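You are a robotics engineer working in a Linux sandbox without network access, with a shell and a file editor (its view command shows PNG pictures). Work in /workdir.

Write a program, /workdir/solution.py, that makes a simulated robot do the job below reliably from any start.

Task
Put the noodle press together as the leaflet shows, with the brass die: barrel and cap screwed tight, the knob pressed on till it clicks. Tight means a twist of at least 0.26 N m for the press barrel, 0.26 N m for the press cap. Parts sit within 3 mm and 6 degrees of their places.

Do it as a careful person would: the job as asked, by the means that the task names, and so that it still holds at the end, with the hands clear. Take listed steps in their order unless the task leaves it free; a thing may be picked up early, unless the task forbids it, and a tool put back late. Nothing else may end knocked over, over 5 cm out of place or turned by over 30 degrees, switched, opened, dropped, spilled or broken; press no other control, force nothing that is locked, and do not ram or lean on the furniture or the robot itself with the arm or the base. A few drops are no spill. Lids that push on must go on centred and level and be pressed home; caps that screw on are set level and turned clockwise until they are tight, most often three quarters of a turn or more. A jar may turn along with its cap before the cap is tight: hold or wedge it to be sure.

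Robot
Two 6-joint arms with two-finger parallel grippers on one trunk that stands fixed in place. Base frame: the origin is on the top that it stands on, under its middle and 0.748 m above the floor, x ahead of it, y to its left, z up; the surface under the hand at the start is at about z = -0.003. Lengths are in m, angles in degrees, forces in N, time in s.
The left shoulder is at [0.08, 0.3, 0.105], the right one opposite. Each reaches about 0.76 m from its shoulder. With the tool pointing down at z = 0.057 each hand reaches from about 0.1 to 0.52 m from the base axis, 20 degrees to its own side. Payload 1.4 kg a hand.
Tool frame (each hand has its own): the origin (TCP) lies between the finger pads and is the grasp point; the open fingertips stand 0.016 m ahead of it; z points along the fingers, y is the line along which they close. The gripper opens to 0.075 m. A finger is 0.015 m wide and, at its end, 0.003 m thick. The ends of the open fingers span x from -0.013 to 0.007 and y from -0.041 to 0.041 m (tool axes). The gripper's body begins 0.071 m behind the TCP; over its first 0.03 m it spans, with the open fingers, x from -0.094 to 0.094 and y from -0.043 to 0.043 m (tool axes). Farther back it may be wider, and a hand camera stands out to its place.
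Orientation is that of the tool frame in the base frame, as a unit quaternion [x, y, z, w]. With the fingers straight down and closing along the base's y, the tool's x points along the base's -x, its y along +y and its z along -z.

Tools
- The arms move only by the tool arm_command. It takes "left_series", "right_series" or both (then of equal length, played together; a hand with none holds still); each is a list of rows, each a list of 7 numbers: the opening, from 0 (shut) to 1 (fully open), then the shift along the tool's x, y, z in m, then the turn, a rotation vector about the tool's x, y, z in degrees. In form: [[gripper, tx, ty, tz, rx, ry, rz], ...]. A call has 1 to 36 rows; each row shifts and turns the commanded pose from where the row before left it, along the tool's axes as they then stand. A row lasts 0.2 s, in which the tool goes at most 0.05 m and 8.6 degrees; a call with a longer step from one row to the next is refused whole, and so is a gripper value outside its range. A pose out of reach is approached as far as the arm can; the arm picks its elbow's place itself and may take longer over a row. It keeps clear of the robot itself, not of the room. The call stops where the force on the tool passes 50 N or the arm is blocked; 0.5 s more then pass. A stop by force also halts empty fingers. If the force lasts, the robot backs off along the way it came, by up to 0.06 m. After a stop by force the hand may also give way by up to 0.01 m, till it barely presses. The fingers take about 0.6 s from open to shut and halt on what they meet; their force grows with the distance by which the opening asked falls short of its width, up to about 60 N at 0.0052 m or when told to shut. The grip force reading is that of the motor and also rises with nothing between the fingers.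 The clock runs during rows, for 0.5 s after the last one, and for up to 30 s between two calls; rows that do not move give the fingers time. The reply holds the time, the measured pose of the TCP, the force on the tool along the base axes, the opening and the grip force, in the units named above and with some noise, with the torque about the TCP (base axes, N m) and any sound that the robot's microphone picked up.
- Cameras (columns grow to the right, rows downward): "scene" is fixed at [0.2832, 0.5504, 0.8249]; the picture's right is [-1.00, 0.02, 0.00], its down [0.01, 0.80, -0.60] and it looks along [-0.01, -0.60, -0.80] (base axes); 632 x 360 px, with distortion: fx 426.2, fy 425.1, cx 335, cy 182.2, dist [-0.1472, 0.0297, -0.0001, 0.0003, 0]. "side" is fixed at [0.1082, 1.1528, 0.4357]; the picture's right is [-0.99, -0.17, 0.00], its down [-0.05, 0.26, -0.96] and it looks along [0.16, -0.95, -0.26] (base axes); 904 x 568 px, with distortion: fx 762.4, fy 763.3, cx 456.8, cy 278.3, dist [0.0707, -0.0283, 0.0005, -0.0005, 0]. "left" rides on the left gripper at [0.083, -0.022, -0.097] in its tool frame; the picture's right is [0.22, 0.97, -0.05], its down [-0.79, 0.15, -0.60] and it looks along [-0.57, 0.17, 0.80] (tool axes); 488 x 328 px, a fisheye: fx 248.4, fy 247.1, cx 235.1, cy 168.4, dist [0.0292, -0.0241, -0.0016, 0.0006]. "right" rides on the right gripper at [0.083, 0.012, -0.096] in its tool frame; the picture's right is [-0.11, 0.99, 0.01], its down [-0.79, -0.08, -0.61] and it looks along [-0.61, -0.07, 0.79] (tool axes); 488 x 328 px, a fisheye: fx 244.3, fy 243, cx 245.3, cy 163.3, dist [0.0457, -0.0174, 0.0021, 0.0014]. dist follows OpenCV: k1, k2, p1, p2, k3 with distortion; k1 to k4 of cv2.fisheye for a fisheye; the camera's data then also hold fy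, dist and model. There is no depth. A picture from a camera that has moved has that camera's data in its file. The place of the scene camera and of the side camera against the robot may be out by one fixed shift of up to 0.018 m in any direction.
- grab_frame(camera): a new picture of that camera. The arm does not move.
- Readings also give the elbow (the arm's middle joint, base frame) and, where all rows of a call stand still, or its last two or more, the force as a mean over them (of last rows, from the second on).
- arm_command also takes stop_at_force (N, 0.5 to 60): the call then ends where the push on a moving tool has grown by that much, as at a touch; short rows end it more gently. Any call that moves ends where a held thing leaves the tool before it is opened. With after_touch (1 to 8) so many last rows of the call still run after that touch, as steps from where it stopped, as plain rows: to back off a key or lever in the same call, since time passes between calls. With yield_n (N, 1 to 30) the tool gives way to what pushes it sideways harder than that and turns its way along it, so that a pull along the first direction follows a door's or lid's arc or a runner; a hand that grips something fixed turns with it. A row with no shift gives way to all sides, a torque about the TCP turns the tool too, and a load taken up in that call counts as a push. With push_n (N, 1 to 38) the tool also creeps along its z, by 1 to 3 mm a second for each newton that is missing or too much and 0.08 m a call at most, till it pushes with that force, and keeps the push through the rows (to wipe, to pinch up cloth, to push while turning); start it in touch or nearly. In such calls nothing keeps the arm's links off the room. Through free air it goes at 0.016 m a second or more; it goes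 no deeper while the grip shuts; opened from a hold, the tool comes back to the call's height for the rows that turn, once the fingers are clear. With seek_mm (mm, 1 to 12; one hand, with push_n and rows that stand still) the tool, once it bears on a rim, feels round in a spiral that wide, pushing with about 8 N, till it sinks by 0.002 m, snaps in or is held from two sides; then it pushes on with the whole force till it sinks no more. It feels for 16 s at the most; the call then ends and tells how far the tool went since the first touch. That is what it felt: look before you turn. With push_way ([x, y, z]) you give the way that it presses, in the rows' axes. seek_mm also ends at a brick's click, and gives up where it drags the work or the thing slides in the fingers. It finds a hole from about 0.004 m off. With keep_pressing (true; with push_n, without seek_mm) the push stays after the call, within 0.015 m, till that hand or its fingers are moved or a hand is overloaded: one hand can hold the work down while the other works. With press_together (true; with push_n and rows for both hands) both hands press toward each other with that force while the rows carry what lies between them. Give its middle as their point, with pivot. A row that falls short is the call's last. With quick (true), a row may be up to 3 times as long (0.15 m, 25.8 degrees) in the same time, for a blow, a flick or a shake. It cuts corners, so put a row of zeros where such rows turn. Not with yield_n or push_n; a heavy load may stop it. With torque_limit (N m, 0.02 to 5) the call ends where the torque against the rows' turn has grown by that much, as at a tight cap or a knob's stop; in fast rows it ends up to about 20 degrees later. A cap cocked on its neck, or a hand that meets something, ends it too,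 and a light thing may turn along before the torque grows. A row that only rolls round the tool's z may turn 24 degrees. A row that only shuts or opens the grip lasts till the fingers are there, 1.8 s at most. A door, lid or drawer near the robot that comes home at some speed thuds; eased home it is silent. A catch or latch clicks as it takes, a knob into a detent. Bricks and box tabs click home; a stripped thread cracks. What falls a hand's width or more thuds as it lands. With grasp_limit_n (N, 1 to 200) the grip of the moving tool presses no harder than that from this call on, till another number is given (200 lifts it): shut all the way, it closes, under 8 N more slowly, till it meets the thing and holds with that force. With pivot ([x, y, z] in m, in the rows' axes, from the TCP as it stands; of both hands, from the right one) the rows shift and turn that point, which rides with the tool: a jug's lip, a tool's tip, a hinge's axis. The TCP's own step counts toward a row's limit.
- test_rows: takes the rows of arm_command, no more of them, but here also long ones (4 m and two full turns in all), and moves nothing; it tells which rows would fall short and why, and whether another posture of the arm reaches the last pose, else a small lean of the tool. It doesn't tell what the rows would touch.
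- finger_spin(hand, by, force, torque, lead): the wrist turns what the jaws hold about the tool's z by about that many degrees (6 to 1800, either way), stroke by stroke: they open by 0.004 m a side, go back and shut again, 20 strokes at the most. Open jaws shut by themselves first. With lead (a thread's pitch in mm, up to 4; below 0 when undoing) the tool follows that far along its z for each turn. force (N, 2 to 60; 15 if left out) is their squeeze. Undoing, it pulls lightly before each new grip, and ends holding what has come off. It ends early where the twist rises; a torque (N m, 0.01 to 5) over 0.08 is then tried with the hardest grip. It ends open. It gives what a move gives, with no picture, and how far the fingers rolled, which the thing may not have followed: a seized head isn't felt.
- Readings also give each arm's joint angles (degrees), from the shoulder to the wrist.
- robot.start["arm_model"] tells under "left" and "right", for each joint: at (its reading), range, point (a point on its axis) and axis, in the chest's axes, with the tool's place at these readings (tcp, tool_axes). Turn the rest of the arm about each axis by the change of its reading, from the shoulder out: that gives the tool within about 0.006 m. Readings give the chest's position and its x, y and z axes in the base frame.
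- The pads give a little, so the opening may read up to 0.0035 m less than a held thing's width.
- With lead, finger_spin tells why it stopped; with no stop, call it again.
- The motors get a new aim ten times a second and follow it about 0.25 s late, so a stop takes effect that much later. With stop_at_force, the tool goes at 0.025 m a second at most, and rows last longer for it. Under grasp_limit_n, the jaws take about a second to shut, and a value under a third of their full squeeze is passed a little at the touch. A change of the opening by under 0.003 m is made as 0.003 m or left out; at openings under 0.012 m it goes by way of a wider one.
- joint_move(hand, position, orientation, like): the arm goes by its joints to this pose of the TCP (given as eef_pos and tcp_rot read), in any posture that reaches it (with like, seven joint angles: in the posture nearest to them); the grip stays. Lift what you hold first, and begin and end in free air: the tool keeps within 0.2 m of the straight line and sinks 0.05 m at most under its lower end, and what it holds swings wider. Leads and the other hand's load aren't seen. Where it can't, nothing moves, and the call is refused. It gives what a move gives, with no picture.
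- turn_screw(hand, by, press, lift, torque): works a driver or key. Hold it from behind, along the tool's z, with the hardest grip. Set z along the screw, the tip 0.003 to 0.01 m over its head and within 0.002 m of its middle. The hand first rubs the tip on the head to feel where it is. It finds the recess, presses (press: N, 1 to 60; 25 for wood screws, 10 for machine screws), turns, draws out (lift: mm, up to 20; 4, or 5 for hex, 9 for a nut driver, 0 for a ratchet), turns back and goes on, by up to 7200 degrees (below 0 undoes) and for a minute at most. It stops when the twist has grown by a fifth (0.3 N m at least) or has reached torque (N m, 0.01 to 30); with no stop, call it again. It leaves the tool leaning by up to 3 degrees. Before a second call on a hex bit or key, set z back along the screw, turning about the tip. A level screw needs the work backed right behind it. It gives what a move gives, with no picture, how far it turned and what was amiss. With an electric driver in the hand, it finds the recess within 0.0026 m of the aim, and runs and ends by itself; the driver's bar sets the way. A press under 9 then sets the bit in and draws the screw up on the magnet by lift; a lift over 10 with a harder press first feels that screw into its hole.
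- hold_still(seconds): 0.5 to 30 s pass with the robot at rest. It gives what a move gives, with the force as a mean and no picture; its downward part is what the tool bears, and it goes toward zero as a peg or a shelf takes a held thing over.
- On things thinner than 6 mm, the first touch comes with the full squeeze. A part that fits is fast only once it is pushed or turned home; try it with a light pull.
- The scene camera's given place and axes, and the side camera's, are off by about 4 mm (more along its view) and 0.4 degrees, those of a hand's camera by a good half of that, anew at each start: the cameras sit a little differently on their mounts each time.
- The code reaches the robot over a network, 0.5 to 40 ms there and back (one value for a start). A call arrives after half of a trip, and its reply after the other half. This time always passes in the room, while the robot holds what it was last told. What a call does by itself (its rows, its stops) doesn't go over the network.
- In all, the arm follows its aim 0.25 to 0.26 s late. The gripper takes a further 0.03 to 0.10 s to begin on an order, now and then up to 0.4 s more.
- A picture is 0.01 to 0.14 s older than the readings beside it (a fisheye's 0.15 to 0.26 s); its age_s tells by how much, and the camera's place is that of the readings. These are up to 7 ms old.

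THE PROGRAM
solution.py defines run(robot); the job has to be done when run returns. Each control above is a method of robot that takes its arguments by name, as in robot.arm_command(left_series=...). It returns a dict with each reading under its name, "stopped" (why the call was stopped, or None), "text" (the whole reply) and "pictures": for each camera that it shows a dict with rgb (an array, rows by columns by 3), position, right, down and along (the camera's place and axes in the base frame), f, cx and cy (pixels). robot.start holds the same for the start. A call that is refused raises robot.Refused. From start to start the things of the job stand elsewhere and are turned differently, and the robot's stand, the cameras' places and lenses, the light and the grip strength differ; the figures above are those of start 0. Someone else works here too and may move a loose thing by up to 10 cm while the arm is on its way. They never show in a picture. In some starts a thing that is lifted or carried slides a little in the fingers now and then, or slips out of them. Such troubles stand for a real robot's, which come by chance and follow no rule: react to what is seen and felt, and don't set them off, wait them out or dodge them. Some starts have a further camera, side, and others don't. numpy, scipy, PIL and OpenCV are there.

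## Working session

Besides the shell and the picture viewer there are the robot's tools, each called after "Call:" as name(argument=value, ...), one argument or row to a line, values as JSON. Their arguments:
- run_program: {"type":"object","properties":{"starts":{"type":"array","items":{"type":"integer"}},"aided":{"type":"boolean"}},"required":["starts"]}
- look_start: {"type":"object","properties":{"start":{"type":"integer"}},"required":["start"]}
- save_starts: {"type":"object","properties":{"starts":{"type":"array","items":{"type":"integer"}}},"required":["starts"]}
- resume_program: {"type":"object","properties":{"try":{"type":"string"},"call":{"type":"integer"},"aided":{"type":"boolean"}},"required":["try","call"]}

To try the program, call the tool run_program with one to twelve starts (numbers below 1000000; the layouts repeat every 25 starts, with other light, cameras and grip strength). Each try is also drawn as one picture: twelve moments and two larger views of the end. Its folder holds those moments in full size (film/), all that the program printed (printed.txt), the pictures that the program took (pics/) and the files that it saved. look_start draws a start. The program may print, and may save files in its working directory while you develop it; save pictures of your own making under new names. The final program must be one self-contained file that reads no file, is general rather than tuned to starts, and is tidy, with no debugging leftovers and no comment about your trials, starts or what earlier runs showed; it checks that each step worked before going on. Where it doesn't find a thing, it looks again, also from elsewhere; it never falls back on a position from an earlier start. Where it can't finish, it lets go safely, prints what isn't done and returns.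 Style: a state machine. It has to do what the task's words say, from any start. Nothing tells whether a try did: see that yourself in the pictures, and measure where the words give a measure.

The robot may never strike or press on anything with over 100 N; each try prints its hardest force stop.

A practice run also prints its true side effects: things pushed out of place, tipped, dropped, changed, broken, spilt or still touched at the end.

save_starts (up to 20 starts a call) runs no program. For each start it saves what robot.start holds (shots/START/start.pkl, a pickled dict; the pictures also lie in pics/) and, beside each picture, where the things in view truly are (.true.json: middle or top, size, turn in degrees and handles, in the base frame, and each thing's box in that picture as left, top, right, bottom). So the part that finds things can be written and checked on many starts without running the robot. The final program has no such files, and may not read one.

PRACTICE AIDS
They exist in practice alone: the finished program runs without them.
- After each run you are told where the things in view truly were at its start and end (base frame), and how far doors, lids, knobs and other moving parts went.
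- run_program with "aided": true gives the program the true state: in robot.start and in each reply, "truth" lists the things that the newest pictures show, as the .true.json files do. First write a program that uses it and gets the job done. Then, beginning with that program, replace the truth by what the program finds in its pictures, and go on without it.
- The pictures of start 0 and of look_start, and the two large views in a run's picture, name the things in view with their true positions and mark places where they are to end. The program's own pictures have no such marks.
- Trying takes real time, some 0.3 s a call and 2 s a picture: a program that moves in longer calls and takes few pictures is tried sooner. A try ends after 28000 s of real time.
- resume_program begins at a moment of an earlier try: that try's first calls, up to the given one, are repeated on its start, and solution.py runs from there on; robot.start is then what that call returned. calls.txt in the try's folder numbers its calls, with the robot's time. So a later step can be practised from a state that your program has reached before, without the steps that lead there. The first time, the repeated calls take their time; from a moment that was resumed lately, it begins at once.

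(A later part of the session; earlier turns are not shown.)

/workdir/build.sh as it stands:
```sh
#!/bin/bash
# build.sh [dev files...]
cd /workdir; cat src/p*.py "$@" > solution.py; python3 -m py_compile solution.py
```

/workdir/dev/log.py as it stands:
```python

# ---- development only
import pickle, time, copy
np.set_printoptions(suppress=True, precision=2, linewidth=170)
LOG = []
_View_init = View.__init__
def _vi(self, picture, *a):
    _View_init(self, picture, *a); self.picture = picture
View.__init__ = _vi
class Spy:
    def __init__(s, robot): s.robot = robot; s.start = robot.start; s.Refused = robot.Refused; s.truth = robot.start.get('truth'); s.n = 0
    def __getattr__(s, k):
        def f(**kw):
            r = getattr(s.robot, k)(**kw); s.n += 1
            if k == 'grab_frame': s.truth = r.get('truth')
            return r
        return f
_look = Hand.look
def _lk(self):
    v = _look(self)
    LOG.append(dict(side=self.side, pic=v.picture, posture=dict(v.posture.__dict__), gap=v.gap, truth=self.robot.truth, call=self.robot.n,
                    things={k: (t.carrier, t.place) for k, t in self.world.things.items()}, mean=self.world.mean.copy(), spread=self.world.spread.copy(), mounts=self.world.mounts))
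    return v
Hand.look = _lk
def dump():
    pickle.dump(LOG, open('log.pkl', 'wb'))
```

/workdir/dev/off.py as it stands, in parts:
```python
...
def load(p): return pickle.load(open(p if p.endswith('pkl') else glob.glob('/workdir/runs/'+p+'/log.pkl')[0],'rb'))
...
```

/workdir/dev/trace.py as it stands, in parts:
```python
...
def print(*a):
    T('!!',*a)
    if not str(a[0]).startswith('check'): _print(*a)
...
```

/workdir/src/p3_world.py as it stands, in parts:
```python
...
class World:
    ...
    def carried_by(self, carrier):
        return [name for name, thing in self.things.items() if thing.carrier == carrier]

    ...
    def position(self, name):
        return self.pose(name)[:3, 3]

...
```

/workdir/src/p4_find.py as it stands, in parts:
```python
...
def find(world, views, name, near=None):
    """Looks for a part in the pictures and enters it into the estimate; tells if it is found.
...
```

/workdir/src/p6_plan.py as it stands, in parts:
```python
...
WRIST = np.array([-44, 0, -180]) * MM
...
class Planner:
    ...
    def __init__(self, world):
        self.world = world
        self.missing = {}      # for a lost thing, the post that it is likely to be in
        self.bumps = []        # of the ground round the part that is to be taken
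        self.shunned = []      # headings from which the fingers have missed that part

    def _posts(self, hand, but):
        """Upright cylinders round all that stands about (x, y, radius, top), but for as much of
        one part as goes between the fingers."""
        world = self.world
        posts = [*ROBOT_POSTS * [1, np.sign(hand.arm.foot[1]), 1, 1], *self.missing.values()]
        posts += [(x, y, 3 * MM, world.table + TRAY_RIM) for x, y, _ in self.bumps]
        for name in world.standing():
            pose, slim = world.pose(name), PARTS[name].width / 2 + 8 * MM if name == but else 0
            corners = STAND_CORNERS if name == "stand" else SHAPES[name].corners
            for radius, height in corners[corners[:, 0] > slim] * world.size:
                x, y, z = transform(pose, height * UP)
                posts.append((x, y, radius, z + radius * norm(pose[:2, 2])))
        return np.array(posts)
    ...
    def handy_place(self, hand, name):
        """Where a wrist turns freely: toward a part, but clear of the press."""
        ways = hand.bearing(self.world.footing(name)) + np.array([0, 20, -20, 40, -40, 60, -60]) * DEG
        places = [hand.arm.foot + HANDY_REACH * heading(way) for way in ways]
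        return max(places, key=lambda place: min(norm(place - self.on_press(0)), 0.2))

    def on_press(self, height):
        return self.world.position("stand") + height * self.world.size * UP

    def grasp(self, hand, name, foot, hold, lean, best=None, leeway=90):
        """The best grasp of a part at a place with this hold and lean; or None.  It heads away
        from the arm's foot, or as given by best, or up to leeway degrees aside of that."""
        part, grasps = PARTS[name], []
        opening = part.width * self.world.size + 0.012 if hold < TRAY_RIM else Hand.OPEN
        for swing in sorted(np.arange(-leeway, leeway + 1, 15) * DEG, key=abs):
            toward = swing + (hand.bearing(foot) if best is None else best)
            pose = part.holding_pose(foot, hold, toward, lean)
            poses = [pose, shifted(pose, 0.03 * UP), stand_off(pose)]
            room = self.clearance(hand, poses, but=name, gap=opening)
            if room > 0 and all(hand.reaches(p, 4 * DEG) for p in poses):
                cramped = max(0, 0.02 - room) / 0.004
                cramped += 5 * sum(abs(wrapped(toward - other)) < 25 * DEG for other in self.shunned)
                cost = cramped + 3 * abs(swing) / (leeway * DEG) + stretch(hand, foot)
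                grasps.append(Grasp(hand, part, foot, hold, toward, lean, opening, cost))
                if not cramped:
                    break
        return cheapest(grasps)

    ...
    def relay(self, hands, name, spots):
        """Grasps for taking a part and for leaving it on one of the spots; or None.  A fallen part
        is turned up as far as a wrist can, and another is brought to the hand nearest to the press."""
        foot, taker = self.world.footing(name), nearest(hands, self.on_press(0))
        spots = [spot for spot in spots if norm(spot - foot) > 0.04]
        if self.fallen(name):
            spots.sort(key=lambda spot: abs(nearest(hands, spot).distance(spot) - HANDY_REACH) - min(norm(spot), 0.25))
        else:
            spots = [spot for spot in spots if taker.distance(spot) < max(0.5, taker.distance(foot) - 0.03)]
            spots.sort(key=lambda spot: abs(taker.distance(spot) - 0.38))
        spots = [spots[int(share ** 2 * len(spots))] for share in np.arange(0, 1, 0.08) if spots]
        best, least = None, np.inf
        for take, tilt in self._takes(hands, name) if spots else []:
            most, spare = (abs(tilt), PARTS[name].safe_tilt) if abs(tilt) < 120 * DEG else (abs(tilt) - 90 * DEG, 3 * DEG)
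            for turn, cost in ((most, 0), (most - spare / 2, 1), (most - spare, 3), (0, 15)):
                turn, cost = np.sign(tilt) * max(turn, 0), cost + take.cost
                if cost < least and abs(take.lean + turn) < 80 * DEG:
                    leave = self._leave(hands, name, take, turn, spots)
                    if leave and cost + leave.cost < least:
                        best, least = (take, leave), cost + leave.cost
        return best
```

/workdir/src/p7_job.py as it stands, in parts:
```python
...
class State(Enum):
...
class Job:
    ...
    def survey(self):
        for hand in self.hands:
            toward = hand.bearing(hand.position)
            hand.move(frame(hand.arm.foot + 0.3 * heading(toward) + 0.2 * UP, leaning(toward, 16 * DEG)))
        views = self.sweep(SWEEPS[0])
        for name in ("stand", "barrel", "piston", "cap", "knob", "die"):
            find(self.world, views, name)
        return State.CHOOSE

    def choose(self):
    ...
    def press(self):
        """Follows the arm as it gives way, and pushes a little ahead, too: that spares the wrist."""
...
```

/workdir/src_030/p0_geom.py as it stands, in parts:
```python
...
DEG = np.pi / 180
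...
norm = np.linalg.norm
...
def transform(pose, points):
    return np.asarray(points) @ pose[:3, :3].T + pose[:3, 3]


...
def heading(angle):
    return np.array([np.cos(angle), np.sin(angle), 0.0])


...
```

View /tmp/m.png

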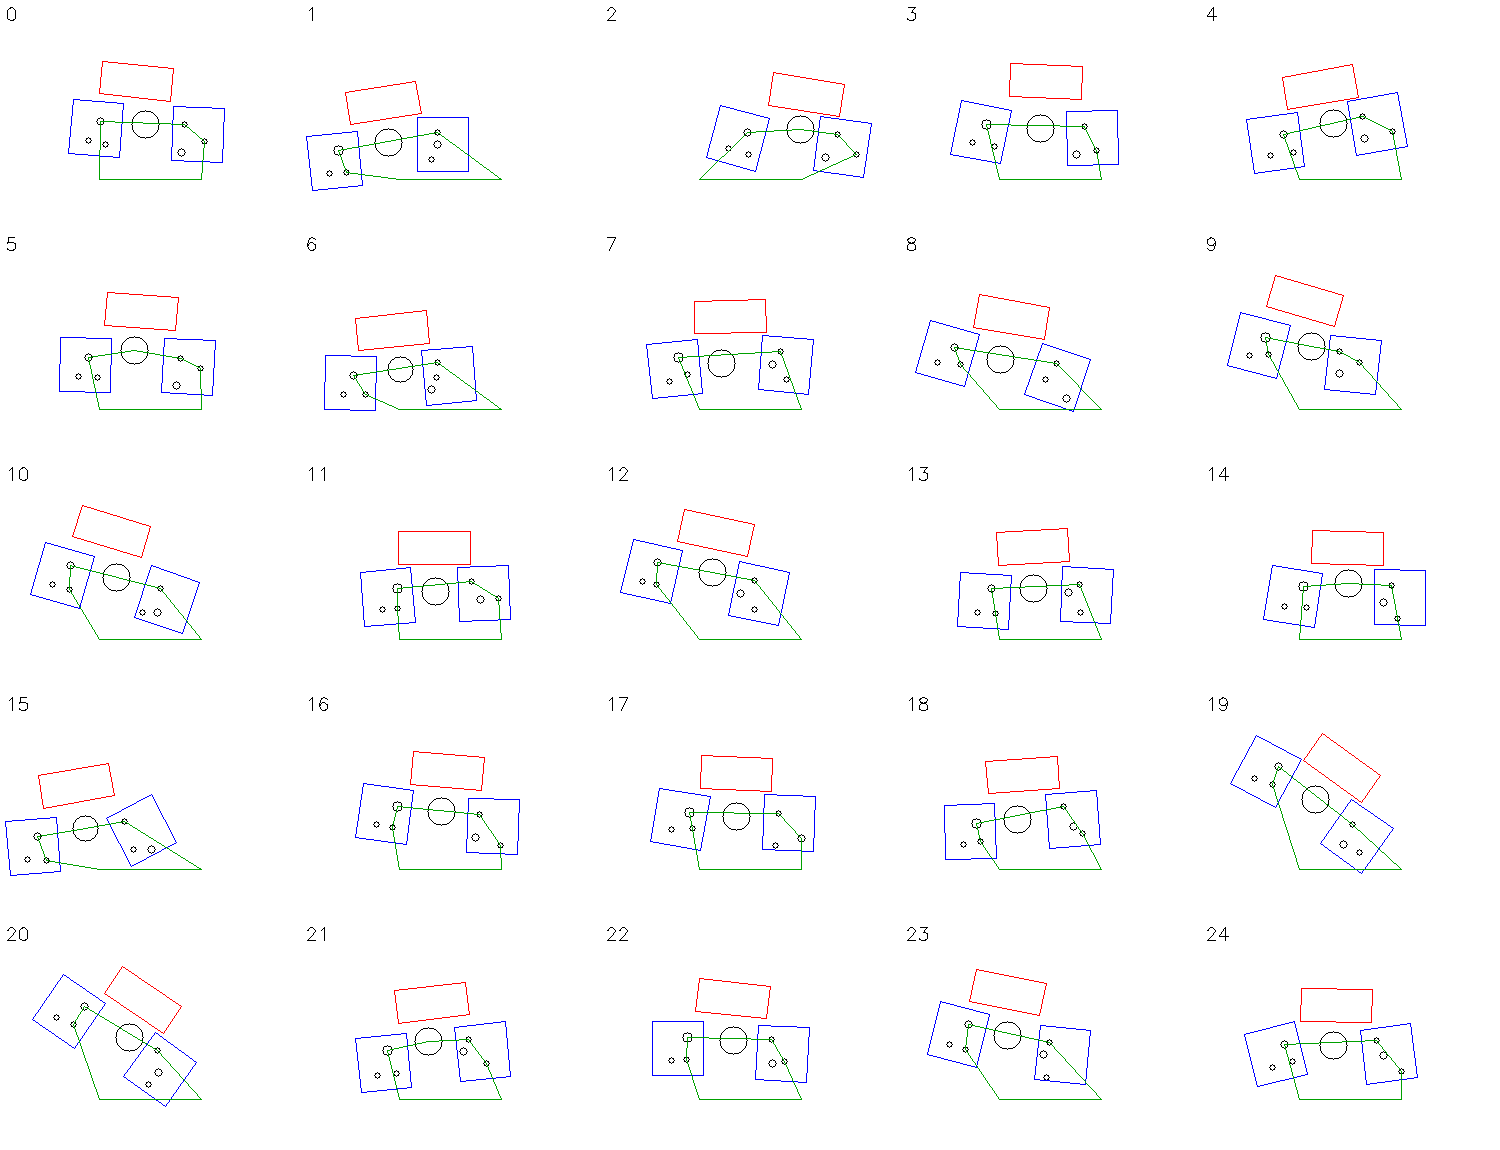

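```bash
cd /workdir && cat /tmp/e1.py; cat > /tmp/e2.py <<'E'
exec(open('/tmp/e1.py').read())
P='/workdir/src/p6_plan.py'; J='/workdir/src/p7_job.py'
def rep(f,a,b):
    s=open(f).read(); assert s.count(a)==1,(a,s.count(a)); open(f,'w').write(s.replace(a,b))
rep(P,'''        self.shunned = []      # headings from which the fingers have missed that part
''','''        self.shunned = []      # headings from which the fingers have missed that part
        self.back = heading(0)

    def note_back(self):
        """The things stand in a row along the table; behind it are the leaflet and the wall."""
        places = np.array([self.world.position(name) for name in self.world.carried_by("table")])
        if len(places) > 3:
            ways = map(heading, np.arange(-50, 51) * DEG)
            self.back = min(ways, key=lambda way: ((places - places.mean(0)) @ way).max())

    def behind(self, place, by=0.0):
        """How much farther than that a place lies behind the press."""
        return max(0, (place - self.on_press(0)) @ self.back - by)
''')
rep(P,"min(norm(place - self.on_press(0)), 0.2))","min(norm(place - self.on_press(0)), 0.2) - self.behind(place))")
rep(P,'''                cramped = max(0, 0.02 - room) / 0.004
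''','''                cramped = max(0, 0.02 - room) / 0.004 + self.behind(transform(pose, WRIST), 0.13) / 0.004
''')
rep(P,"if norm(spot - foot) > 0.04]","if norm(spot - foot) > 0.04 and not self.behind(spot, 0.06)]")
rep(J,'''            find(self.world, views, name)
        return State.CHOOSE''','''            find(self.world, views, name)
        self.planner.note_back()
        return State.CHOOSE''')
E
python3 /tmp/e2.py && cd dev && cat > /tmp/lay4.py <<'E'
import pickle,numpy as np
out=pickle.load(open('/tmp/lay.pkl','rb'))
for s in sorted(out):
    T=out[s]; pts=np.array([t['centre'][:2] for n,t in T.items() if not('tray' in n or 'leaf' in n or 'star' in n)])
    a=min(range(-50,51),key=lambda a:((pts-pts.mean(0))@[np.cos(np.radians(a)),np.sin(np.radians(a))]).max())
    print(s,a,a-(T['noodle press leaflet']['yaw']+90),end=' | ')
E
python3 /tmp/lay4.py; grep -nE "^==|^!!|lower|gap" ../runs/033_start12/trace.txt | grep -B6 -A8 "meet something" | cut -c1-260 | head -70
```

```text
import sys; sys.path.insert(0,'/workdir/dev')
from ed import *
import os; os.chdir('/workdir/src')
def rep(f,a,b):
    s=open(f).read(); assert s.count(a)==1,(f,a,s.count(a)); open(f,'w').write(s.replace(a,b))
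def span(f,a,b,new):
    s=open(f).read(); assert s.count(a)==1,(f,a,s.count(a)); i=s.index(a); j=s.index(b,i) if b else len(s); open(f,'w').write(s[:i]+new+s[j:])
0 -2 4.0 | 1 11 2.0 | 2 -7 2.0 | 3 -2 0.0 | 4 13 3.0 | 5 -10 -6.0 | 6 9 3.0 | 7 3 2.0 | 8 -9 1.0 | 9 -11 5.0 | 10 -14 3.0 | 11 5 5.0 | 12 -11 1.0 | 13 3 0.0 | 14 -1 0.0 | 15 10 0.0 | 16 -6 -1.0 | 17 -1 1.0 | 18 11 7.0 | 19 -38 -2.0 | 20 -31 3.0 | 21 3 -4.0 | 22 -2 4.0 | 23 -13 -1.0 | 24 2 3.0 | 57:!! RECOVERED die troubles 0
58:== SET_DOWN ['die'] left call 94 t 152.3 
75:   lower True [ -9.3 344.8   3.5  -0.4  -0.3] miss [ -1.1  -0.9 -10.7  -0.3   0.4   0. ] [ 2.5  3.3 10. ]
76:== PLAN ['barrel'] left call 113 t 169.3 
79:== TAKE ['barrel'] left call 115 t 173.1 left hold 35 swing -0 lean 26 cost 3.3 r 0.53
85:   lower True [ 65.2 327.4   4.1   0.    0. ] miss [-0.1 -0.4 -5.7 -0.2 -0.  -0.2] [1.2 0.4 1.8]
86:!! TAKE: the fingers meet something beside the barrel
87:== PLAN ['barrel'] left call 134 t 190.2 
90:== TAKE ['barrel'] left call 136 t 194.2 left hold 35 swing -30 lean 26 cost 4.3 r 0.53
96:   lower False [ 66.3 326.8   4.2   0.   -0. ] miss [-0.4 -0.3 -0.6  0.1 -0.1 -0. ] [1.3 0.8 1.4]
97:   gap 47.0 size 0.988
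100:!! DROP barrel False
101:== SEARCH ['barrel'] left call 165 t 233.4 
106:== PLAN ['barrel'] left call 172 t 244.0 
111:== TAKE ['barrel'] left call 176 t 263.0 left hold 13 swing -122 lean -30 cost 7.0 r 0.55
```

```bash
cd /workdir && sed -n 120,136p runs/033_start12/calls.txt | cut -c1-330; cat dev/trace.py; grep -c "meet something" runs/03[0-3]*/trace.txt runs/026*/trace.txt | grep -v ":0"
```

```text
120 178.8 s arm_command
121 181.1 s arm_command
122 181.8 s arm_command
123 182.5 s arm_command
124 183.2 s arm_command
125 184.1 s arm_command
126 184.8 s arm_command
127 184.8 s grab_frame
128 185.7 s arm_command
129 186.5 s arm_command
130 187.2 s arm_command
131 188.0 s arm_command
132 188.7 s arm_command
133 189.4 s arm_command
134 190.2 s arm_command
135 194.2 s arm_command
136 194.2 s grab_frame
TN={'stand':'press stand','die':'brass die','barrel':'press barrel','piston':'press piston','cap':'press cap','knob':'wooden knob','star':'star die'}
OUT=open('trace.txt','w')
_print=print
def T(*a): _print(*a,file=OUT); OUT.flush()
def print(*a):
    T('!!',*a)
    if not str(a[0]).startswith('check'): _print(*a)
K6=np.array([1e3,1e3,1e3,57.3,57.3,57.3])
JOB=[None]
def tr(n):
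    t=[t for t in (JOB[0].robot.truth or []) if t['name']==TN[n]]
    return (t[0]['centre'][:2],t[0]['foot_top_z'],t[0]['yaw'],t[0]['tilt']) if t else None
def _wrap_state(k):
    f=getattr(Job,k)
    def g(s):
        g=s.grasp
        if k!='choose': T('==',k.upper(),s.todo[:1],s.hand.side,'call',s.robot.n,'t',getattr(s.robot,'t',0),'%s hold %.0f swing %.0f lean %.0f cost %.1f r %.2f'%(g.hand.side,g.hold*1e3,wrapped(g.toward-g.hand.bearing(s.world.position(s.name)))/DEG,g.lean/DEG,g.cost,g.hand.distance(s.world.position(s.name))) if k=='take' else '')
        if k=='set_down': T('   leave',s.leave.foot,'swing %.0f lean %.0f cost %.1f'%(wrapped(s.leave.toward-s.hand.bearing(s.leave.foot))/DEG,s.leave.lean/DEG,s.leave.cost))
        n=s.todo[:1]
        r=f(s)
        if k=='check': T('   check',n[0],(s.world.value(n[0])*K6).round(1),tr(n[0]),tr('stand'))
        return r
    setattr(Job,k,g)
SNAP={}
for _s in State:
    if hasattr(Job,_s.name.lower()): _wrap_state(_s.name.lower())
_tf=World.try_fit; FITS=[]
def _tf2(s,v,n):
    f=_tf(s,v,n); FITS.append(f); del FITS[:-4]; return f
World.try_fit=_tf2
_track=World.track
def _track2(s,v,names,*a,**k):
    FITS.clear(); b=s.pose(names[0],v.posture); r=_track(s,v,names,*a,**k); d=difference(s.pose(names[0],v.posture),b)*K6
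    T(f'   pic{len(LOG)-1}',names[0],' '.join(f'{f.quality:.2f}/{f.share:.1f}/{f.merit:.0f}' for f in FITS),d.round(1),'at',(s.pose(names[0],v.posture)[:3,3]*1e3).round(1),tr(names[0]),'' if r>=.5 else 'FAILED')
    LOG[-1]['after']=s.mean.copy(); LOG[-1]['things_after']={k:(t.carrier,t.place) for k,t in s.things.items()}
    return r
World.track=_track2
def rel():
    s=JOB[0]
    if not s.todo or s.name not in s.world.things or 'stand' not in s.world.things: return None
    p=s.world.pose(s.name,s.hand.posture); return np.r_[(p[:3,3]-s.world.position('stand'))/s.world.size*1e3,p[:2,2]/DEG].round(1)
_rd=Hand._read
def _rd2(self,r):
    _rd(self,r); self.robot.t=r.get('time_s')
    if getattr(self,'tracing',None) and (self.tracing!='load' or self.load.any()): T('        .',rel(),self.force,self.moment,'lag %.1f'%((self.pose[2,3]-self.goal[2,3])*1e3))
    if r.get('stopped'): T('   STOP',r['stopped'],'at',self.position)
    if r.get('heard'): T('   HEARD',r['heard'],self.force)
Hand._read=_rd2
_lower=Hand.lower
def _lower2(s,pose,*a,**k):
    s.tracing=bool(s.world.carried_by(s.side))
    try: r=_lower(s,pose,*a,**k)
    finally: s.tracing=False
    T('   lower',r,rel(),'miss',(difference(pose,s.pose)*K6).round(1),s.force); return r
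Hand.lower=_lower2
_cu=Hand.catch_up
def _cu2(s):
    m=difference(s.goal,s.pose); T('   gomiss %.1f %.1f'%(norm(m[:3])*1e3,norm(m[3:])/DEG)); _cu(s)
Hand.catch_up=_cu2
_se=Hand.settle
def _se2(s,*a):
    t=s.trim.copy(); _se(s,*a); T('   settle',((s.trim-t)*K6).round(1),(s.trim*K6).round(1))
Hand.settle=_se2
_grip=Hand.grip
def _grip2(s,o,*a,**k):
    _grip(s,o,*a,**k)
    if o==0: T('   gap %.1f'%(s.gap*1e3),'size %.3f'%s.world.size)
Hand.grip=_grip2
_tw=Job.twist; TW=[]
def _tw2(s,a):
    t=_tw(s,a); TW.append((t,s.hand.force[2])); return t
Job.twist=_tw2
_st=Job.stroke
def _st2(s,*a,**k):
    TW.clear(); r=_st(s,*a,**k); T('   stroke h %.1f'%(s.height()*1e3),tr(s.name),' '.join('%.0f'%(t[0]*100) for t in TW),'| F',' '.join('%.0f'%t[1] for t in TW)); return r
Job.stroke=_st2
_pr=Job.press
def _pr2(s):
    s.hand.tracing='load'
    try: return _pr(s)
    finally: s.hand.tracing=False
Job.press=_pr2
_find=find
def find(world,views,name,*a,**k):
    r=_find(world,views,name,*a,**k); T('   find',name,r,len(views),'last pic',len(LOG)-1,((world.footing(name)*1e3).round(1),round(tilt_of(world.pose(name))/DEG)) if r else '',([(t['centre'],t['tilt']) for e in LOG[-len(views):] for t in e['truth'] or [] if t['name']==TN[name]] or [None])[-1]); return r
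def run(robot):
    j=JOB[0]=Job(Spy(robot))
    try: j.run()
    finally: dump(); import resource; T('maxrss',resource.getrusage(0).ru_maxrss//1024)
runs/030_start0/trace.txt:2
runs/030_start3/trace.txt:2
runs/030_start6/trace.txt:1
runs/033_start1/trace.txt:1
runs/033_start12/trace.txt:1
runs/033_start2/trace.txt:1
runs/033_start20/trace.txt:2
```

```bash
cd /workdir && ./build.sh dev/log.py dev/trace.py && rm -rf src_034 && cp -r src src_034
```

```text
(no output)
```

Call:
run_program(
  starts=[619,620,600,601,602,607,609,610,615,624],
  aided=true,
)

```text
start 619: the program ran to its end; ended at 1129 s after 930 calls; force stops 0; side effects: none; picture: runs/034_start619/film.png
truly, at the start (base frame, m): press stand middle [0.471, 0.202, 0.041], turned -117.0 degrees; brass die middle [0.561, 0.458, 0.001], turned 36.0 degrees; press piston middle [0.325, -0.014, 0.06], turned -177.0 degrees; press barrel middle [0.666, 0.419, 0.043], turned 170.0 degrees; press cap middle [0.207, 0.039, 0.007], turned -109.0 degrees; wooden knob middle [0.16, -0.056, 0.016], turned -27.0 degrees; blue tray middle [0.257, -0.039, -0.001], turned -125.0 degrees; noodle press leaflet middle [0.66, 0.046, 0.126], turned -126.0 degrees; star die middle [0.596, 0.564, 0.001], turned 152.0 degrees
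truly, at the end (base frame, m): press stand middle [0.472, 0.201, 0.041], turned -121.0 degrees; brass die middle [0.472, 0.201, 0.088], turned 2.0 degrees; press piston middle [0.472, 0.201, 0.155], turned -144.0 degrees; press barrel middle [0.472, 0.201, 0.124], turned 90.0 degrees; press cap middle [0.472, 0.201, 0.17], turned -103.0 degrees; wooden knob middle [0.472, 0.201, 0.224], turned 48.0 degrees
The press is together.

start 620: the program ran to its end; ended at 1121 s after 912 calls; force stops 0; side effects: none; picture: runs/034_start620/film.png
truly, at the start (base frame, m): press stand middle [0.428, 0.12, 0.045], turned -121.0 degrees; brass die middle [0.505, 0.45, 0.005], turned -125.0 degrees; press piston middle [0.35, -0.042, 0.065], turned -160.0 degrees; press barrel middle [0.606, 0.385, 0.047], turned 160.0 degrees; press cap middle [0.221, -0.048, 0.011], turned 108.0 degrees; wooden knob middle [0.149, 0.01, 0.02], turned -75.0 degrees; blue tray middle [0.24, -0.061, 0.003], turned -126.0 degrees; blue tray middle [0.579, 0.476, 0.003], turned -125.0 degrees; star die middle [0.544, 0.549, 0.005], turned 145.0 degrees; noodle press leaflet middle [0.648, 0.04, 0.13], turned -124.0 degrees
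truly, at the end (base frame, m): press stand middle [0.428, 0.12, 0.045], turned -120.0 degrees; brass die middle [0.428, 0.12, 0.093], turned -171.0 degrees; press piston middle [0.428, 0.12, 0.161], turned -137.0 degrees; press barrel middle [0.428, 0.12, 0.13], turned 64.0 degrees; press cap middle [0.428, 0.12, 0.176], turned 87.0 degrees; wooden knob middle [0.428, 0.12, 0.23], turned -28.0 degrees; star die middle [0.544, 0.549, 0.005], turned 145.0 degrees
The press is together.

start 600: the program ran to its end; ended at 1211 s after 945 calls; force stops 0; side effects: none; picture: runs/034_start600/film.png
truly, at the start (base frame, m): press stand middle [0.387, 0.027, 0.044], turned -3.0 degrees; brass die middle [0.268, 0.261, 0.005], turned -5.0 degrees; press piston middle [0.384, -0.203, 0.064], turned 63.0 degrees; press barrel middle [0.404, 0.291, 0.046], turned -70.0 degrees; press cap middle [0.218, -0.188, 0.011], turned 75.0 degrees; wooden knob middle [0.287, -0.322, 0.02], turned 139.0 degrees; blue tray middle [0.361, 0.317, 0.003], turned -95.0 degrees; blue tray middle [0.327, -0.284, 0.003], turned -92.0 degrees; star die middle [0.294, 0.363, 0.005], turned 175.0 degrees; noodle press leaflet middle [0.64, 0.081, 0.13], turned -96.0 degrees
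truly, at the end (base frame, m): press stand middle [0.386, 0.027, 0.044], turned -3.0 degrees; brass die middle [0.385, 0.027, 0.091], turned -65.0 degrees; press piston middle [0.386, 0.027, 0.157], turned 90.0 degrees; press barrel middle [0.386, 0.027, 0.127], turned -176.0 degrees; press cap middle [0.386, 0.027, 0.172], turned 76.0 degrees; wooden knob middle [0.386, 0.027, 0.225], turned -140.0 degrees; star die middle [0.294, 0.363, 0.005], turned 175.0 degrees; blue tray middle [0.327, -0.284, 0.003], turned -92.0 degrees; blue tray middle [0.361, 0.317, 0.003], turned -95.0 degrees
TAKE: right hand out of reach, approached as far as the arm can: row 10 (row 10: the arm would meet the robot's body; short by 0.005 m and 0.0 degrees)
The press is together.

start 601: the program ran to its end; ended at 1130 s after 949 calls; force stops 0; side effects: none; picture: runs/034_start601/film.png
truly, at the start (base frame, m): press stand middle [0.278, 0.363, 0.044], turned -136.0 degrees; brass die middle [0.102, 0.607, 0.003], turned -102.0 degrees; press piston middle [0.34, 0.071, 0.065], turned -12.0 degrees; press barrel middle [0.23, 0.653, 0.046], turned -175.0 degrees; press cap middle [0.265, 0.075, 0.009], turned 155.0 degrees; wooden knob middle [0.182, 0.109, 0.018], turned -172.0 degrees; noodle press leaflet middle [0.511, 0.393, 0.127], turned -81.0 degrees; blue tray middle [0.267, 0.041, 0.001], turned -90.0 degrees
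truly, at the end (base frame, m): press stand middle [0.277, 0.363, 0.044], turned -136.0 degrees; brass die middle [0.277, 0.363, 0.093], turned -168.0 degrees; press piston middle [0.277, 0.363, 0.163], turned 43.0 degrees; press barrel middle [0.277, 0.363, 0.131], turned 54.0 degrees; press cap middle [0.277, 0.363, 0.179], turned 135.0 degrees; wooden knob middle [0.277, 0.363, 0.234], turned -129.0 degrees; blue tray middle [0.171, 0.678, 0.001], turned -84.0 degrees; star die middle [0.097, 0.711, 0.003], turned -174.0 degrees; noodle press leaflet middle [0.511, 0.393, 0.127], turned -81.0 degrees
The press is together.

start 602: the program ran to its end; ended at 1125 s after 920 calls; force stops 0; side effects: none; picture: runs/034_start602/film.png
truly, at the start (base frame, m): press stand middle [0.354, -0.299, 0.046], turned 145.0 degrees; brass die middle [0.211, 0.011, 0.007], turned -149.0 degrees; press piston middle [0.326, -0.514, 0.066], turned -89.0 degrees; press barrel middle [0.336, 0.014, 0.048], turned 92.0 degrees; press cap middle [0.194, -0.445, 0.013], turned 54.0 degrees; wooden knob middle [0.209, -0.624, 0.021], turned 153.0 degrees; blue tray middle [0.254, -0.543, 0.005], turned -98.0 degrees; star die middle [0.247, 0.126, 0.007], turned 165.0 degrees; blue tray middle [0.305, 0.069, 0.005], turned -105.0 degrees; noodle press leaflet middle [0.561, -0.333, 0.132], turned -99.0 degrees
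truly, at the end (base frame, m): press stand middle [0.354, -0.299, 0.046], turned 145.0 degrees; brass die middle [0.354, -0.299, 0.092], turned 149.0 degrees; press piston middle [0.353, -0.3, 0.159], turned -49.0 degrees; press barrel middle [0.354, -0.299, 0.128], turned 107.0 degrees; press cap middle [0.354, -0.299, 0.174], turned -177.0 degrees; wooden knob middle [0.353, -0.3, 0.226], turned -142.0 degrees; blue tray middle [0.254, -0.543, 0.005], turned -98.0 degrees; star die middle [0.247, 0.126, 0.007], turned 165.0 degrees; noodle press leaflet middle [0.561, -0.333, 0.132], turned -99.0 degrees
CARRY: the die has slipped out of the fingers
TAKE: the die has slipped out of the fingers
The press is together.

start 607: the program ran to its end; ended at 1113 s after 944 calls; force stops 0; side effects: none; picture: runs/034_start607/film.png
truly, at the start (base frame, m): press stand middle [0.333, 0.165, 0.044], turned -87.0 degrees; brass die middle [0.267, 0.37, 0.003], turned -95.0 degrees; press piston middle [0.402, -0.181, 0.065], turned 72.0 degrees; press barrel middle [0.366, 0.421, 0.046], turned 151.0 degrees; press cap middle [0.325, -0.133, 0.009], turned 105.0 degrees; wooden knob middle [0.239, -0.213, 0.018], turned 47.0 degrees; blue tray middle [0.325, -0.211, 0.001], turned -95.0 degrees; blue tray middle [0.3, 0.443, 0.001], turned -84.0 degrees; noodle press leaflet middle [0.607, 0.116, 0.128], turned -89.0 degrees; star die middle [0.227, 0.476, 0.003], turned -174.0 degrees
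truly, at the end (base frame, m): press stand middle [0.333, 0.165, 0.044], turned -87.0 degrees; brass die middle [0.333, 0.165, 0.093], turned -81.0 degrees; press piston middle [0.333, 0.166, 0.163], turned 106.0 degrees; press barrel middle [0.333, 0.165, 0.131], turned 49.0 degrees; press cap middle [0.333, 0.165, 0.179], turned 83.0 degrees; wooden knob middle [0.333, 0.166, 0.234], turned 90.0 degrees; star die middle [0.227, 0.476, 0.003], turned -174.0 degrees; blue tray middle [0.3, 0.443, 0.001], turned -84.0 degrees; blue tray middle [0.325, -0.211, 0.001], turned -95.0 degrees
The press is together.

start 609: the program ran to its end; ended at 1142 s after 969 calls; force stops 0; side effects: none; picture: runs/034_start609/film.png
truly, at the start (base frame, m): press stand middle [0.434, 0.226, 0.047], turned -30.0 degrees; brass die middle [0.387, 0.48, 0.005], turned -19.0 degrees; press piston middle [0.401, 0.061, 0.067], turned 101.0 degrees; press barrel middle [0.484, 0.499, 0.049], turned -103.0 degrees; press cap middle [0.274, 0.059, 0.012], turned 19.0 degrees; wooden knob middle [0.337, -0.055, 0.02], turned -137.0 degrees; star die middle [0.379, 0.593, 0.005], turned 166.0 degrees; blue tray middle [0.438, 0.537, 0.003], turned -104.0 degrees; blue tray middle [0.323, -0.018, 0.003], turned -96.0 degrees
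truly, at the end (base frame, m): press stand middle [0.434, 0.226, 0.047], turned -30.0 degrees; brass die middle [0.434, 0.226, 0.095], turned -45.0 degrees; press piston middle [0.434, 0.226, 0.165], turned 124.0 degrees; press barrel middle [0.434, 0.226, 0.133], turned 98.0 degrees; press cap middle [0.434, 0.226, 0.181], turned -76.0 degrees; wooden knob middle [0.434, 0.226, 0.236], turned -95.0 degrees; star die middle [0.379, 0.593, 0.005], turned 166.0 degrees; blue tray middle [0.438, 0.537, 0.003], turned -104.0 degrees
CARRY: the barrel has slid in the fingers
The press is together.

start 610: the program ran to its end; ended at 1281 s after 1037 calls; force stops 0; side effects: none; picture: runs/034_start610/film.png
truly, at the start (base frame, m): press stand middle [0.425, 0.195, 0.043], turned -14.0 degrees; brass die middle [0.356, 0.474, 0.003], turned -2.0 degrees; press piston middle [0.361, -0.061, 0.063], turned -135.0 degrees; press barrel middle [0.497, 0.469, 0.045], turned 146.0 degrees; press cap middle [0.222, -0.046, 0.009], turned 107.0 degrees; wooden knob middle [0.218, 0.043, 0.018], turned 130.0 degrees; star die middle [0.384, 0.572, 0.003], turned 164.0 degrees; blue tray middle [0.44, 0.514, 0.001], turned -106.0 degrees; blue tray middle [0.296, -0.1, 0.001], turned -109.0 degrees
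truly, at the end (base frame, m): press stand middle [0.425, 0.195, 0.043], turned -14.0 degrees; brass die middle [0.426, 0.195, 0.09], turned -46.0 degrees; press piston middle [0.425, 0.196, 0.158], turned -101.0 degrees; press barrel middle [0.425, 0.195, 0.127], turned 148.0 degrees; press cap middle [0.425, 0.195, 0.173], turned -164.0 degrees; wooden knob middle [0.425, 0.195, 0.227], turned 173.0 degrees; star die middle [0.384, 0.572, 0.003], turned 164.0 degrees; blue tray middle [0.44, 0.514, 0.001], turned -106.0 degrees; blue tray middle [0.296, -0.1, 0.001], turned -109.0 degrees
CARRY: the barrel has slipped out of the fingers
TAKE: the barrel is not where it was
The press is together.

start 615: the program ran to its end; ended at 1094 s after 898 calls; force stops 0; side effects: none; picture: runs/034_start615/film.png
truly, at the start (base frame, m): press stand middle [0.304, 0.377, 0.037], turned -81.0 degrees; brass die middle [0.117, 0.608, -0.002], turned -108.0 degrees; press piston middle [0.342, 0.15, 0.057], turned -42.0 degrees; press barrel middle [0.253, 0.663, 0.039], turned -7.0 degrees; press cap middle [0.177, -0.008, 0.005], turned -7.0 degrees; wooden knob middle [0.182, 0.095, 0.013], turned 128.0 degrees; noodle press leaflet middle [0.554, 0.435, 0.123], turned -80.0 degrees; blue tray middle [0.292, 0.049, -0.003], turned -62.0 degrees
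truly, at the end (base frame, m): press stand middle [0.305, 0.377, 0.037], turned -81.0 degrees; brass die middle [0.305, 0.377, 0.083], turned -169.0 degrees; press piston middle [0.305, 0.377, 0.149], turned 5.0 degrees; press barrel middle [0.305, 0.377, 0.119], turned -106.0 degrees; press cap middle [0.305, 0.377, 0.164], turned 102.0 degrees; wooden knob middle [0.305, 0.377, 0.216], turned -123.0 degrees; blue tray middle [0.196, 0.687, -0.003], turned -85.0 degrees; star die middle [0.123, 0.721, -0.002], turned -175.0 degrees; noodle press leaflet middle [0.554, 0.435, 0.123], turned -80.0 degrees
The press is together.

start 624: the program ran to its end; ended at 1284 s after 1023 calls; force stops 0; side effects: none; picture: runs/034_start624/film.png
truly, at the start (base frame, m): press stand middle [0.382, 0.099, 0.039], turned -123.0 degrees; brass die middle [0.286, 0.34, -0.001], turned 26.0 degrees; press piston middle [0.406, -0.158, 0.059], turned -173.0 degrees; press barrel middle [0.384, 0.386, 0.041], turned -73.0 degrees; press cap middle [0.319, -0.196, 0.005], turned 38.0 degrees; wooden knob middle [0.224, -0.3, 0.014], turned 5.0 degrees; blue tray middle [0.329, -0.229, -0.003], turned -83.0 degrees; blue tray middle [0.328, 0.435, -0.003], turned -76.0 degrees; star die middle [0.25, 0.458, -0.001], turned -166.0 degrees; noodle press leaflet middle [0.615, 0.079, 0.124], turned -91.0 degrees
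truly, at the end (base frame, m): press stand middle [0.382, 0.098, 0.039], turned -124.0 degrees; press piston middle [0.381, 0.099, 0.154], turned -141.0 degrees; press barrel middle [0.382, 0.098, 0.123], turned -100.0 degrees; press cap middle [0.382, 0.098, 0.169], turned -166.0 degrees; wooden knob middle [0.381, 0.099, 0.223], turned 97.0 degrees; star die middle [0.25, 0.458, -0.001], turned -166.0 degrees; blue tray middle [0.328, 0.435, -0.003], turned -76.0 degrees; blue tray middle [0.329, -0.229, -0.003], turned -83.0 degrees
TAKE: the die is not where it was
TAKE: the knob has slid in the fingers
TAKE: the fingers meet something beside the knob
The press is together.
```

```bash
cd /workdir && for r in runs/034_*; do echo "$r"; awk '/stroke/{l=$0} /^== CHECK/{if(l){print l}; l=""} /HEARD/{print}' $r/trace.txt | sed -E 's/\(\[.*\], [-0-9.]+, [0-9]+\)//' | cut -c1-170; done; grep -E "^==|^!!|check|gap|lower" runs/034_start624/trace.txt | cut -c1-230
```

```text
runs/034_start600
   stroke h 85.1  31 41 42 41 50 54 | F 19 20 20 20 20 21
   stroke h 168.9  24 30 27 31 36 32 35 71 71 | F 17 17 17 17 17 17 17 17 16
   HEARD snap [-3.1  2.4  7.8]
runs/034_start601
   stroke h 85.4  32 36 59 71 | F 19 15 15 16
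   stroke h 168.8  28 28 39 39 47 41 45 83 82 | F 16 15 16 14 14 16 17 15 13
   HEARD snap [-2.1 -0.2 23.5]
runs/034_start602
   stroke h 85.4  46 45 53 51 53 56 | F 19 19 19 19 20 20
   stroke h 169.2  30 31 35 37 40 59 58 | F 18 18 17 17 17 15 16
   HEARD snap [-0.7 -1.4  7.2]
runs/034_start607
   stroke h 85.4  30 27 17 31 31 31 71 69 | F 20 20 19 18 17 17 18 18
   stroke h 168.9  21 29 32 28 76 79 | F 18 17 18 17 18 18
   HEARD snap [-0.9 -0.4 21.6]
runs/034_start609
   stroke h 85.4  22 26 33 34 39 41 43 54 63 | F 20 20 20 20 19 20 20 21 20
   stroke h 168.7  34 37 55 65 | F 20 21 21 21
   HEARD snap [-0.3 -2.7 17.5]
runs/034_start610
   stroke h 85.4  26 31 36 42 49 49 56 56 | F 20 20 19 20 19 19 20 18
   stroke h 168.7  28 37 43 43 53 48 55 51 | F 18 18 18 18 18 19 18 19
   HEARD snap [-3.3  0.4 20.2]
runs/034_start615
   stroke h 85.4  34 35 38 43 48 52 48 76 81 | F 20 17 18 19 18 19 19 15 16
   stroke h 168.7  30 31 58 59 | F 18 18 18 19
   HEARD snap [-1.7  1.  26.3]
runs/034_start619
   stroke h 85.4  25 32 35 32 28 76 75 | F 20 18 19 17 20 18 19
   stroke h 168.4  28 28 33 29 35 65 69 | F 17 16 17 17 18 18 18
   HEARD snap [-2.7 -0.2 18.8]
runs/034_start620
   stroke h 85.4  26 31 35 39 43 40 72 69 | F 19 18 20 18 19 17 20 16
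   stroke h 169.0  36 34 38 90 81 | F 19 20 17 18 17
   HEARD snap [-2.5  0.8 19.1]
runs/034_start624
   stroke h 85.3  36 36 33 40 72 71 | F 22 20 21 20 20 20
   stroke h 168.9  32 46 70 72 | F 19 19 17 16
   HEARD snap [-3.9  2.4 21.3]
== SURVEY ['die'] left call 0 t 0.0 
== PLAN ['die'] right call 31 t 39.3 
== TAKE ['die'] left call 34 t 71.9 left hold 2 swing -60 lean 12 cost 2.0 r 0.22
!! TAKE: the die is not where it was
== SEARCH ['die'] left call 38 t 78.4 
== PLAN ['die'] left call 44 t 88.7 
== TAKE ['die'] left call 46 t 99.4 left hold 2 swing -30 lean 24 cost 3.1 r 0.26
   lower False [-76.  300.2   3.8  -0.   -0. ] miss [ 0.   0.3 -0.4 -0.  -0.1  0. ] [-0.7  0.5  2.4]
   gap 42.0 size 0.981
== CARRY ['die'] left call 69 t 123.2 
== INSERT ['die'] left call 75 t 137.3 
   lower True [ 0.7 -0.7 94.6 -0.4  0.2] miss [-0.6  0.7 -7.9  0.2  0.4  0. ] [ 2.2 -2.3  6.7]
== RELEASE ['die'] left call 91 t 154.2 
== CHECK ['die'] left call 96 t 161.3 
   check die [-0.3  0.3 -0.2 -0.   0.1 -0. ] ([0.382, 0.099], [0.082, 0.09], 4.0, 0) ([0.382, 0.099], [-0.009, 0.087], -123.0, 0)
== PLAN ['barrel'] left call 99 t 164.1 
== TAKE ['barrel'] left call 101 t 168.6 left hold 35 swing -0 lean 20 cost 0.0 r 0.33
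   lower False [  4.6 291.    3.9  -0.   -0. ] miss [0.7 0.  0.7 0.4 0.1 0.2] [0.4 0.5 1. ]
   gap 46.6 size 0.984
== CARRY ['barrel'] left call 124 t 191.0 
== INSERT ['barrel'] left call 130 t 205.0 
   lower True [ 0.1  0.8 90.6 -0.3  0. ] miss [ 0.2 -0.8 -7.5  0.   0.3  0.3] [ 2.3 -2.4  6.2]
== RELEASE ['barrel'] left call 150 t 225.1 
== CHECK ['barrel'] left call 155 t 232.2 
   check barrel [ 0.1 -0.  -1.3 -0.   0.1 -0. ] ([0.382, 0.099], [0.083, 0.175], -120.0, 0) ([0.382, 0.099], [-0.009, 0.087], -123.0, 0)
== SCREW ['barrel'] left call 158 t 235.1 
   gap 46.1 size 0.986
   gap 46.3 size 0.987
   gap 45.6 size 0.987
   gap 46.4 size 0.987
   gap 45.8 size 0.987
   gap 46.3 size 0.987
   gap 46.1 size 0.987
   gap 46.1 size 0.987
   gap 46.4 size 0.987
   gap 46.0 size 0.987
== CHECK ['barrel'] left call 378 t 505.9 
   check barrel [ 0.1 -0.1 -7.1 -0.2 -0.1  0. ] ([0.383, 0.098], [0.077, 0.169], -99.0, 0) ([0.383, 0.098], [-0.009, 0.087], -123.0, 0)
== PLAN ['piston'] left call 381 t 508.6 
== TAKE ['piston'] right call 384 t 517.3 right hold 84 swing 0 lean 54 cost 4.4 r 0.37
   lower False [  22.4 -258.3    4.1   -0.2    0. ] miss [ 0.1  0.4 -0.5 -0.   0.2 -0.1] [0.5 0.9 2.7]
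   gap 8.9 size 0.986
== CARRY ['piston'] right call 407 t 541.2 
== INSERT ['piston'] right call 413 t 554.9 
   lower True [  1.6   1.6 173.3  -0.9  -0.7] miss [  0.   -0.2 -10.1  -0.7   0.9   0.2] [5.  6.4 3.7]
   lower False [ 0.   0.1 97.3 -0.2  0. ] miss [ 0.4 -0.2 -0.3  0.   0.2  0.3] [4.3 4.9 2.1]
== RELEASE ['piston'] right call 451 t 588.4 
== CHECK ['piston'] right call 456 t 595.9 
   check piston [ 0.3  0.1 -1.3 -0.1  0.   0. ] ([0.383, 0.098], [0.09, 0.217], -140.0, 0) ([0.383, 0.098], [-0.009, 0.087], -123.0, 0)
== PLAN ['cap'] left call 462 t 610.4 
== TAKE ['cap'] right call 465 t 619.1 right hold 2 swing -30 lean 20 cost 4.5 r 0.27
   lower False [ -66.9 -295.1    4.1    0.    -0. ] miss [-0.2  0.1 -1.   0.2 -0.  -0.9] [-0.3  0.6  2.4]
   gap 54.8 size 0.988
== SET_DOWN ['cap'] right call 488 t 643.2 
   lower True [-141.6 -226.2    4.5    0.1    0. ] miss [ -0.1   0.1 -11.5   0.   -0.1  -0.1] [-0.6 -0.9  8.8]
== PLAN ['cap'] right call 512 t 673.8 
== TAKE ['cap'] left call 515 t 687.6 left hold 2 swing -15 lean 30 cost 1.5 r 0.46
   lower False [-140.1 -225.4    3.3    0.     0. ] miss [ 0.1  0.3 -0.3  0.1  0.1 -0.4] [0.4 0.7 2.1]
   gap 54.5 size 0.989
== CARRY ['cap'] left call 538 t 709.4 
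== INSERT ['cap'] left call 544 t 724.6 
   lower False [  0.7   1.3 197.7   0.   -0.2] miss [-0.4 -0.9  0.3 -0.2 -0.  -0.1] [ 4.5 -2.7  3.1]
   lower False [ -0.4   0.3 174.4  -0.1  -0. ] miss [ 0.4 -0.3 -1.6 -0.   0.1 -0. ] [ 3.8 -1.3  5.4]
== RELEASE ['cap'] left call 587 t 761.7 
== CHECK ['cap'] left call 592 t 768.8 
   check cap [ 0.1  0.  -1.4  0.2 -0.2  0. ] ([0.383, 0.098], [0.165, 0.185], 174.0, 0) ([0.383, 0.098], [-0.009, 0.087], -123.0, 0)
== SCREW ['cap'] left call 595 t 771.7 
   gap 54.9 size 0.988
   gap 54.3 size 0.988
   gap 55.2 size 0.988
   gap 53.9 size 0.988
   gap 55.2 size 0.988
   gap 54.5 size 0.988
   gap 54.9 size 0.988
   gap 54.6 size 0.988
   gap 54.7 size 0.988
   gap 55.0 size 0.988
== CHECK ['cap'] left call 820 t 1043.1 
   check cap [-0.   0.4 -6.9  0.3  0.   0. ] ([0.382, 0.098], [0.159, 0.179], -166.0, 0) ([0.382, 0.098], [-0.009, 0.087], -124.0, 0)
== PLAN ['knob'] left call 823 t 1045.4 
== TAKE ['knob'] right call 826 t 1053.3 right hold 12 swing 0 lean -20 cost 1.3 r 0.16
   lower False [-160.3 -401.4    3.4   -0.     0. ] miss [ 0.3  0.1  0.9 -0.   0.2  0.2] [-2.8  0.1  0.4]
   gap 42.8 size 0.988
== SET_DOWN ['knob'] right call 849 t 1074.9 
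   lower True [-119.5 -305.7    5.1    0.3    0.3] miss [  1.8   0.8 -10.9   0.3  -0.3  -0.1] [2.2 0.4 7.6]
== PLAN ['knob'] right call 872 t 1098.1 
== TAKE ['knob'] left call 876 t 1112.8 left hold 13 swing 0 lean 32 cost 3.1 r 0.54
   lower False [-118.2 -307.5    3.9   -0.     0. ] miss [ 0.7 -0.2  1.2 -0.1  0.1 -0.4] [ 0.4 -1.2  1.1]
   gap 42.6 size 0.988
!! TAKE: the knob has slid in the fingers
== SET_DOWN ['knob'] left call 899 t 1135.7 
   lower True [-117.8 -307.9    3.6    0.1    0.5] miss [-0.5  1.5 -9.5  0.5 -0.1 -0.1] [ 1.2 -2.2  5.3]
== PLAN ['knob'] left call 913 t 1149.8 
== TAKE ['knob'] left call 915 t 1153.2 left hold 13 swing 0 lean 32 cost 3.3 r 0.55
   lower True [-117.3 -309.     3.9   -0.     0. ] miss [-0.7  1.1 -8.4 -0.2 -0.2 -0.4] [-0.9 -0.2  2. ]
!! TAKE: the fingers meet something beside the knob
== PLAN ['knob'] left call 931 t 1168.8 
== TAKE ['knob'] left call 933 t 1171.9 left hold 13 swing -30 lean 32 cost 4.3 r 0.55
   lower False [-117.9 -309.1    3.9   -0.     0. ] miss [-0.1  0.4 -0.9 -0.2 -0.1 -0.3] [-0.6  1.   0.9]
   gap 43.0 size 0.988
== CARRY ['knob'] left call 955 t 1194.4 
== INSERT ['knob'] left call 962 t 1211.8 
   lower True [  1.2  -0.2 214.8  -0.6   0.4] miss [-0.5  0.1 -5.8  0.4  0.6 -0.1] [ 1.5 -1.8  7.4]
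== RELEASE ['knob'] left call 988 t 1236.4 
== CHECK ['knob'] left call 993 t 1243.5 
   check knob [-0.1 -0.3 -0.4  0.1  0.1 -0. ] ([0.383, 0.098], [0.205, 0.243], 97.0, 0) ([0.382, 0.098], [-0.009, 0.087], -124.0, 0)
== PRESS ['knob'] left call 996 t 1246.2 
   gap 43.0 size 0.989
== CHECK ['knob'] left call 1019 t 1276.3 
   check knob [ 0.3 -0.7 -1.9 -1.2 -0.1  0. ] ([0.381, 0.099], [0.204, 0.242], 97.0, 0) ([0.382, 0.098], [-0.009, 0.087], -124.0, 0)
== FINISH [] left call 1022 t 1279.0 
!! The press is together.
```

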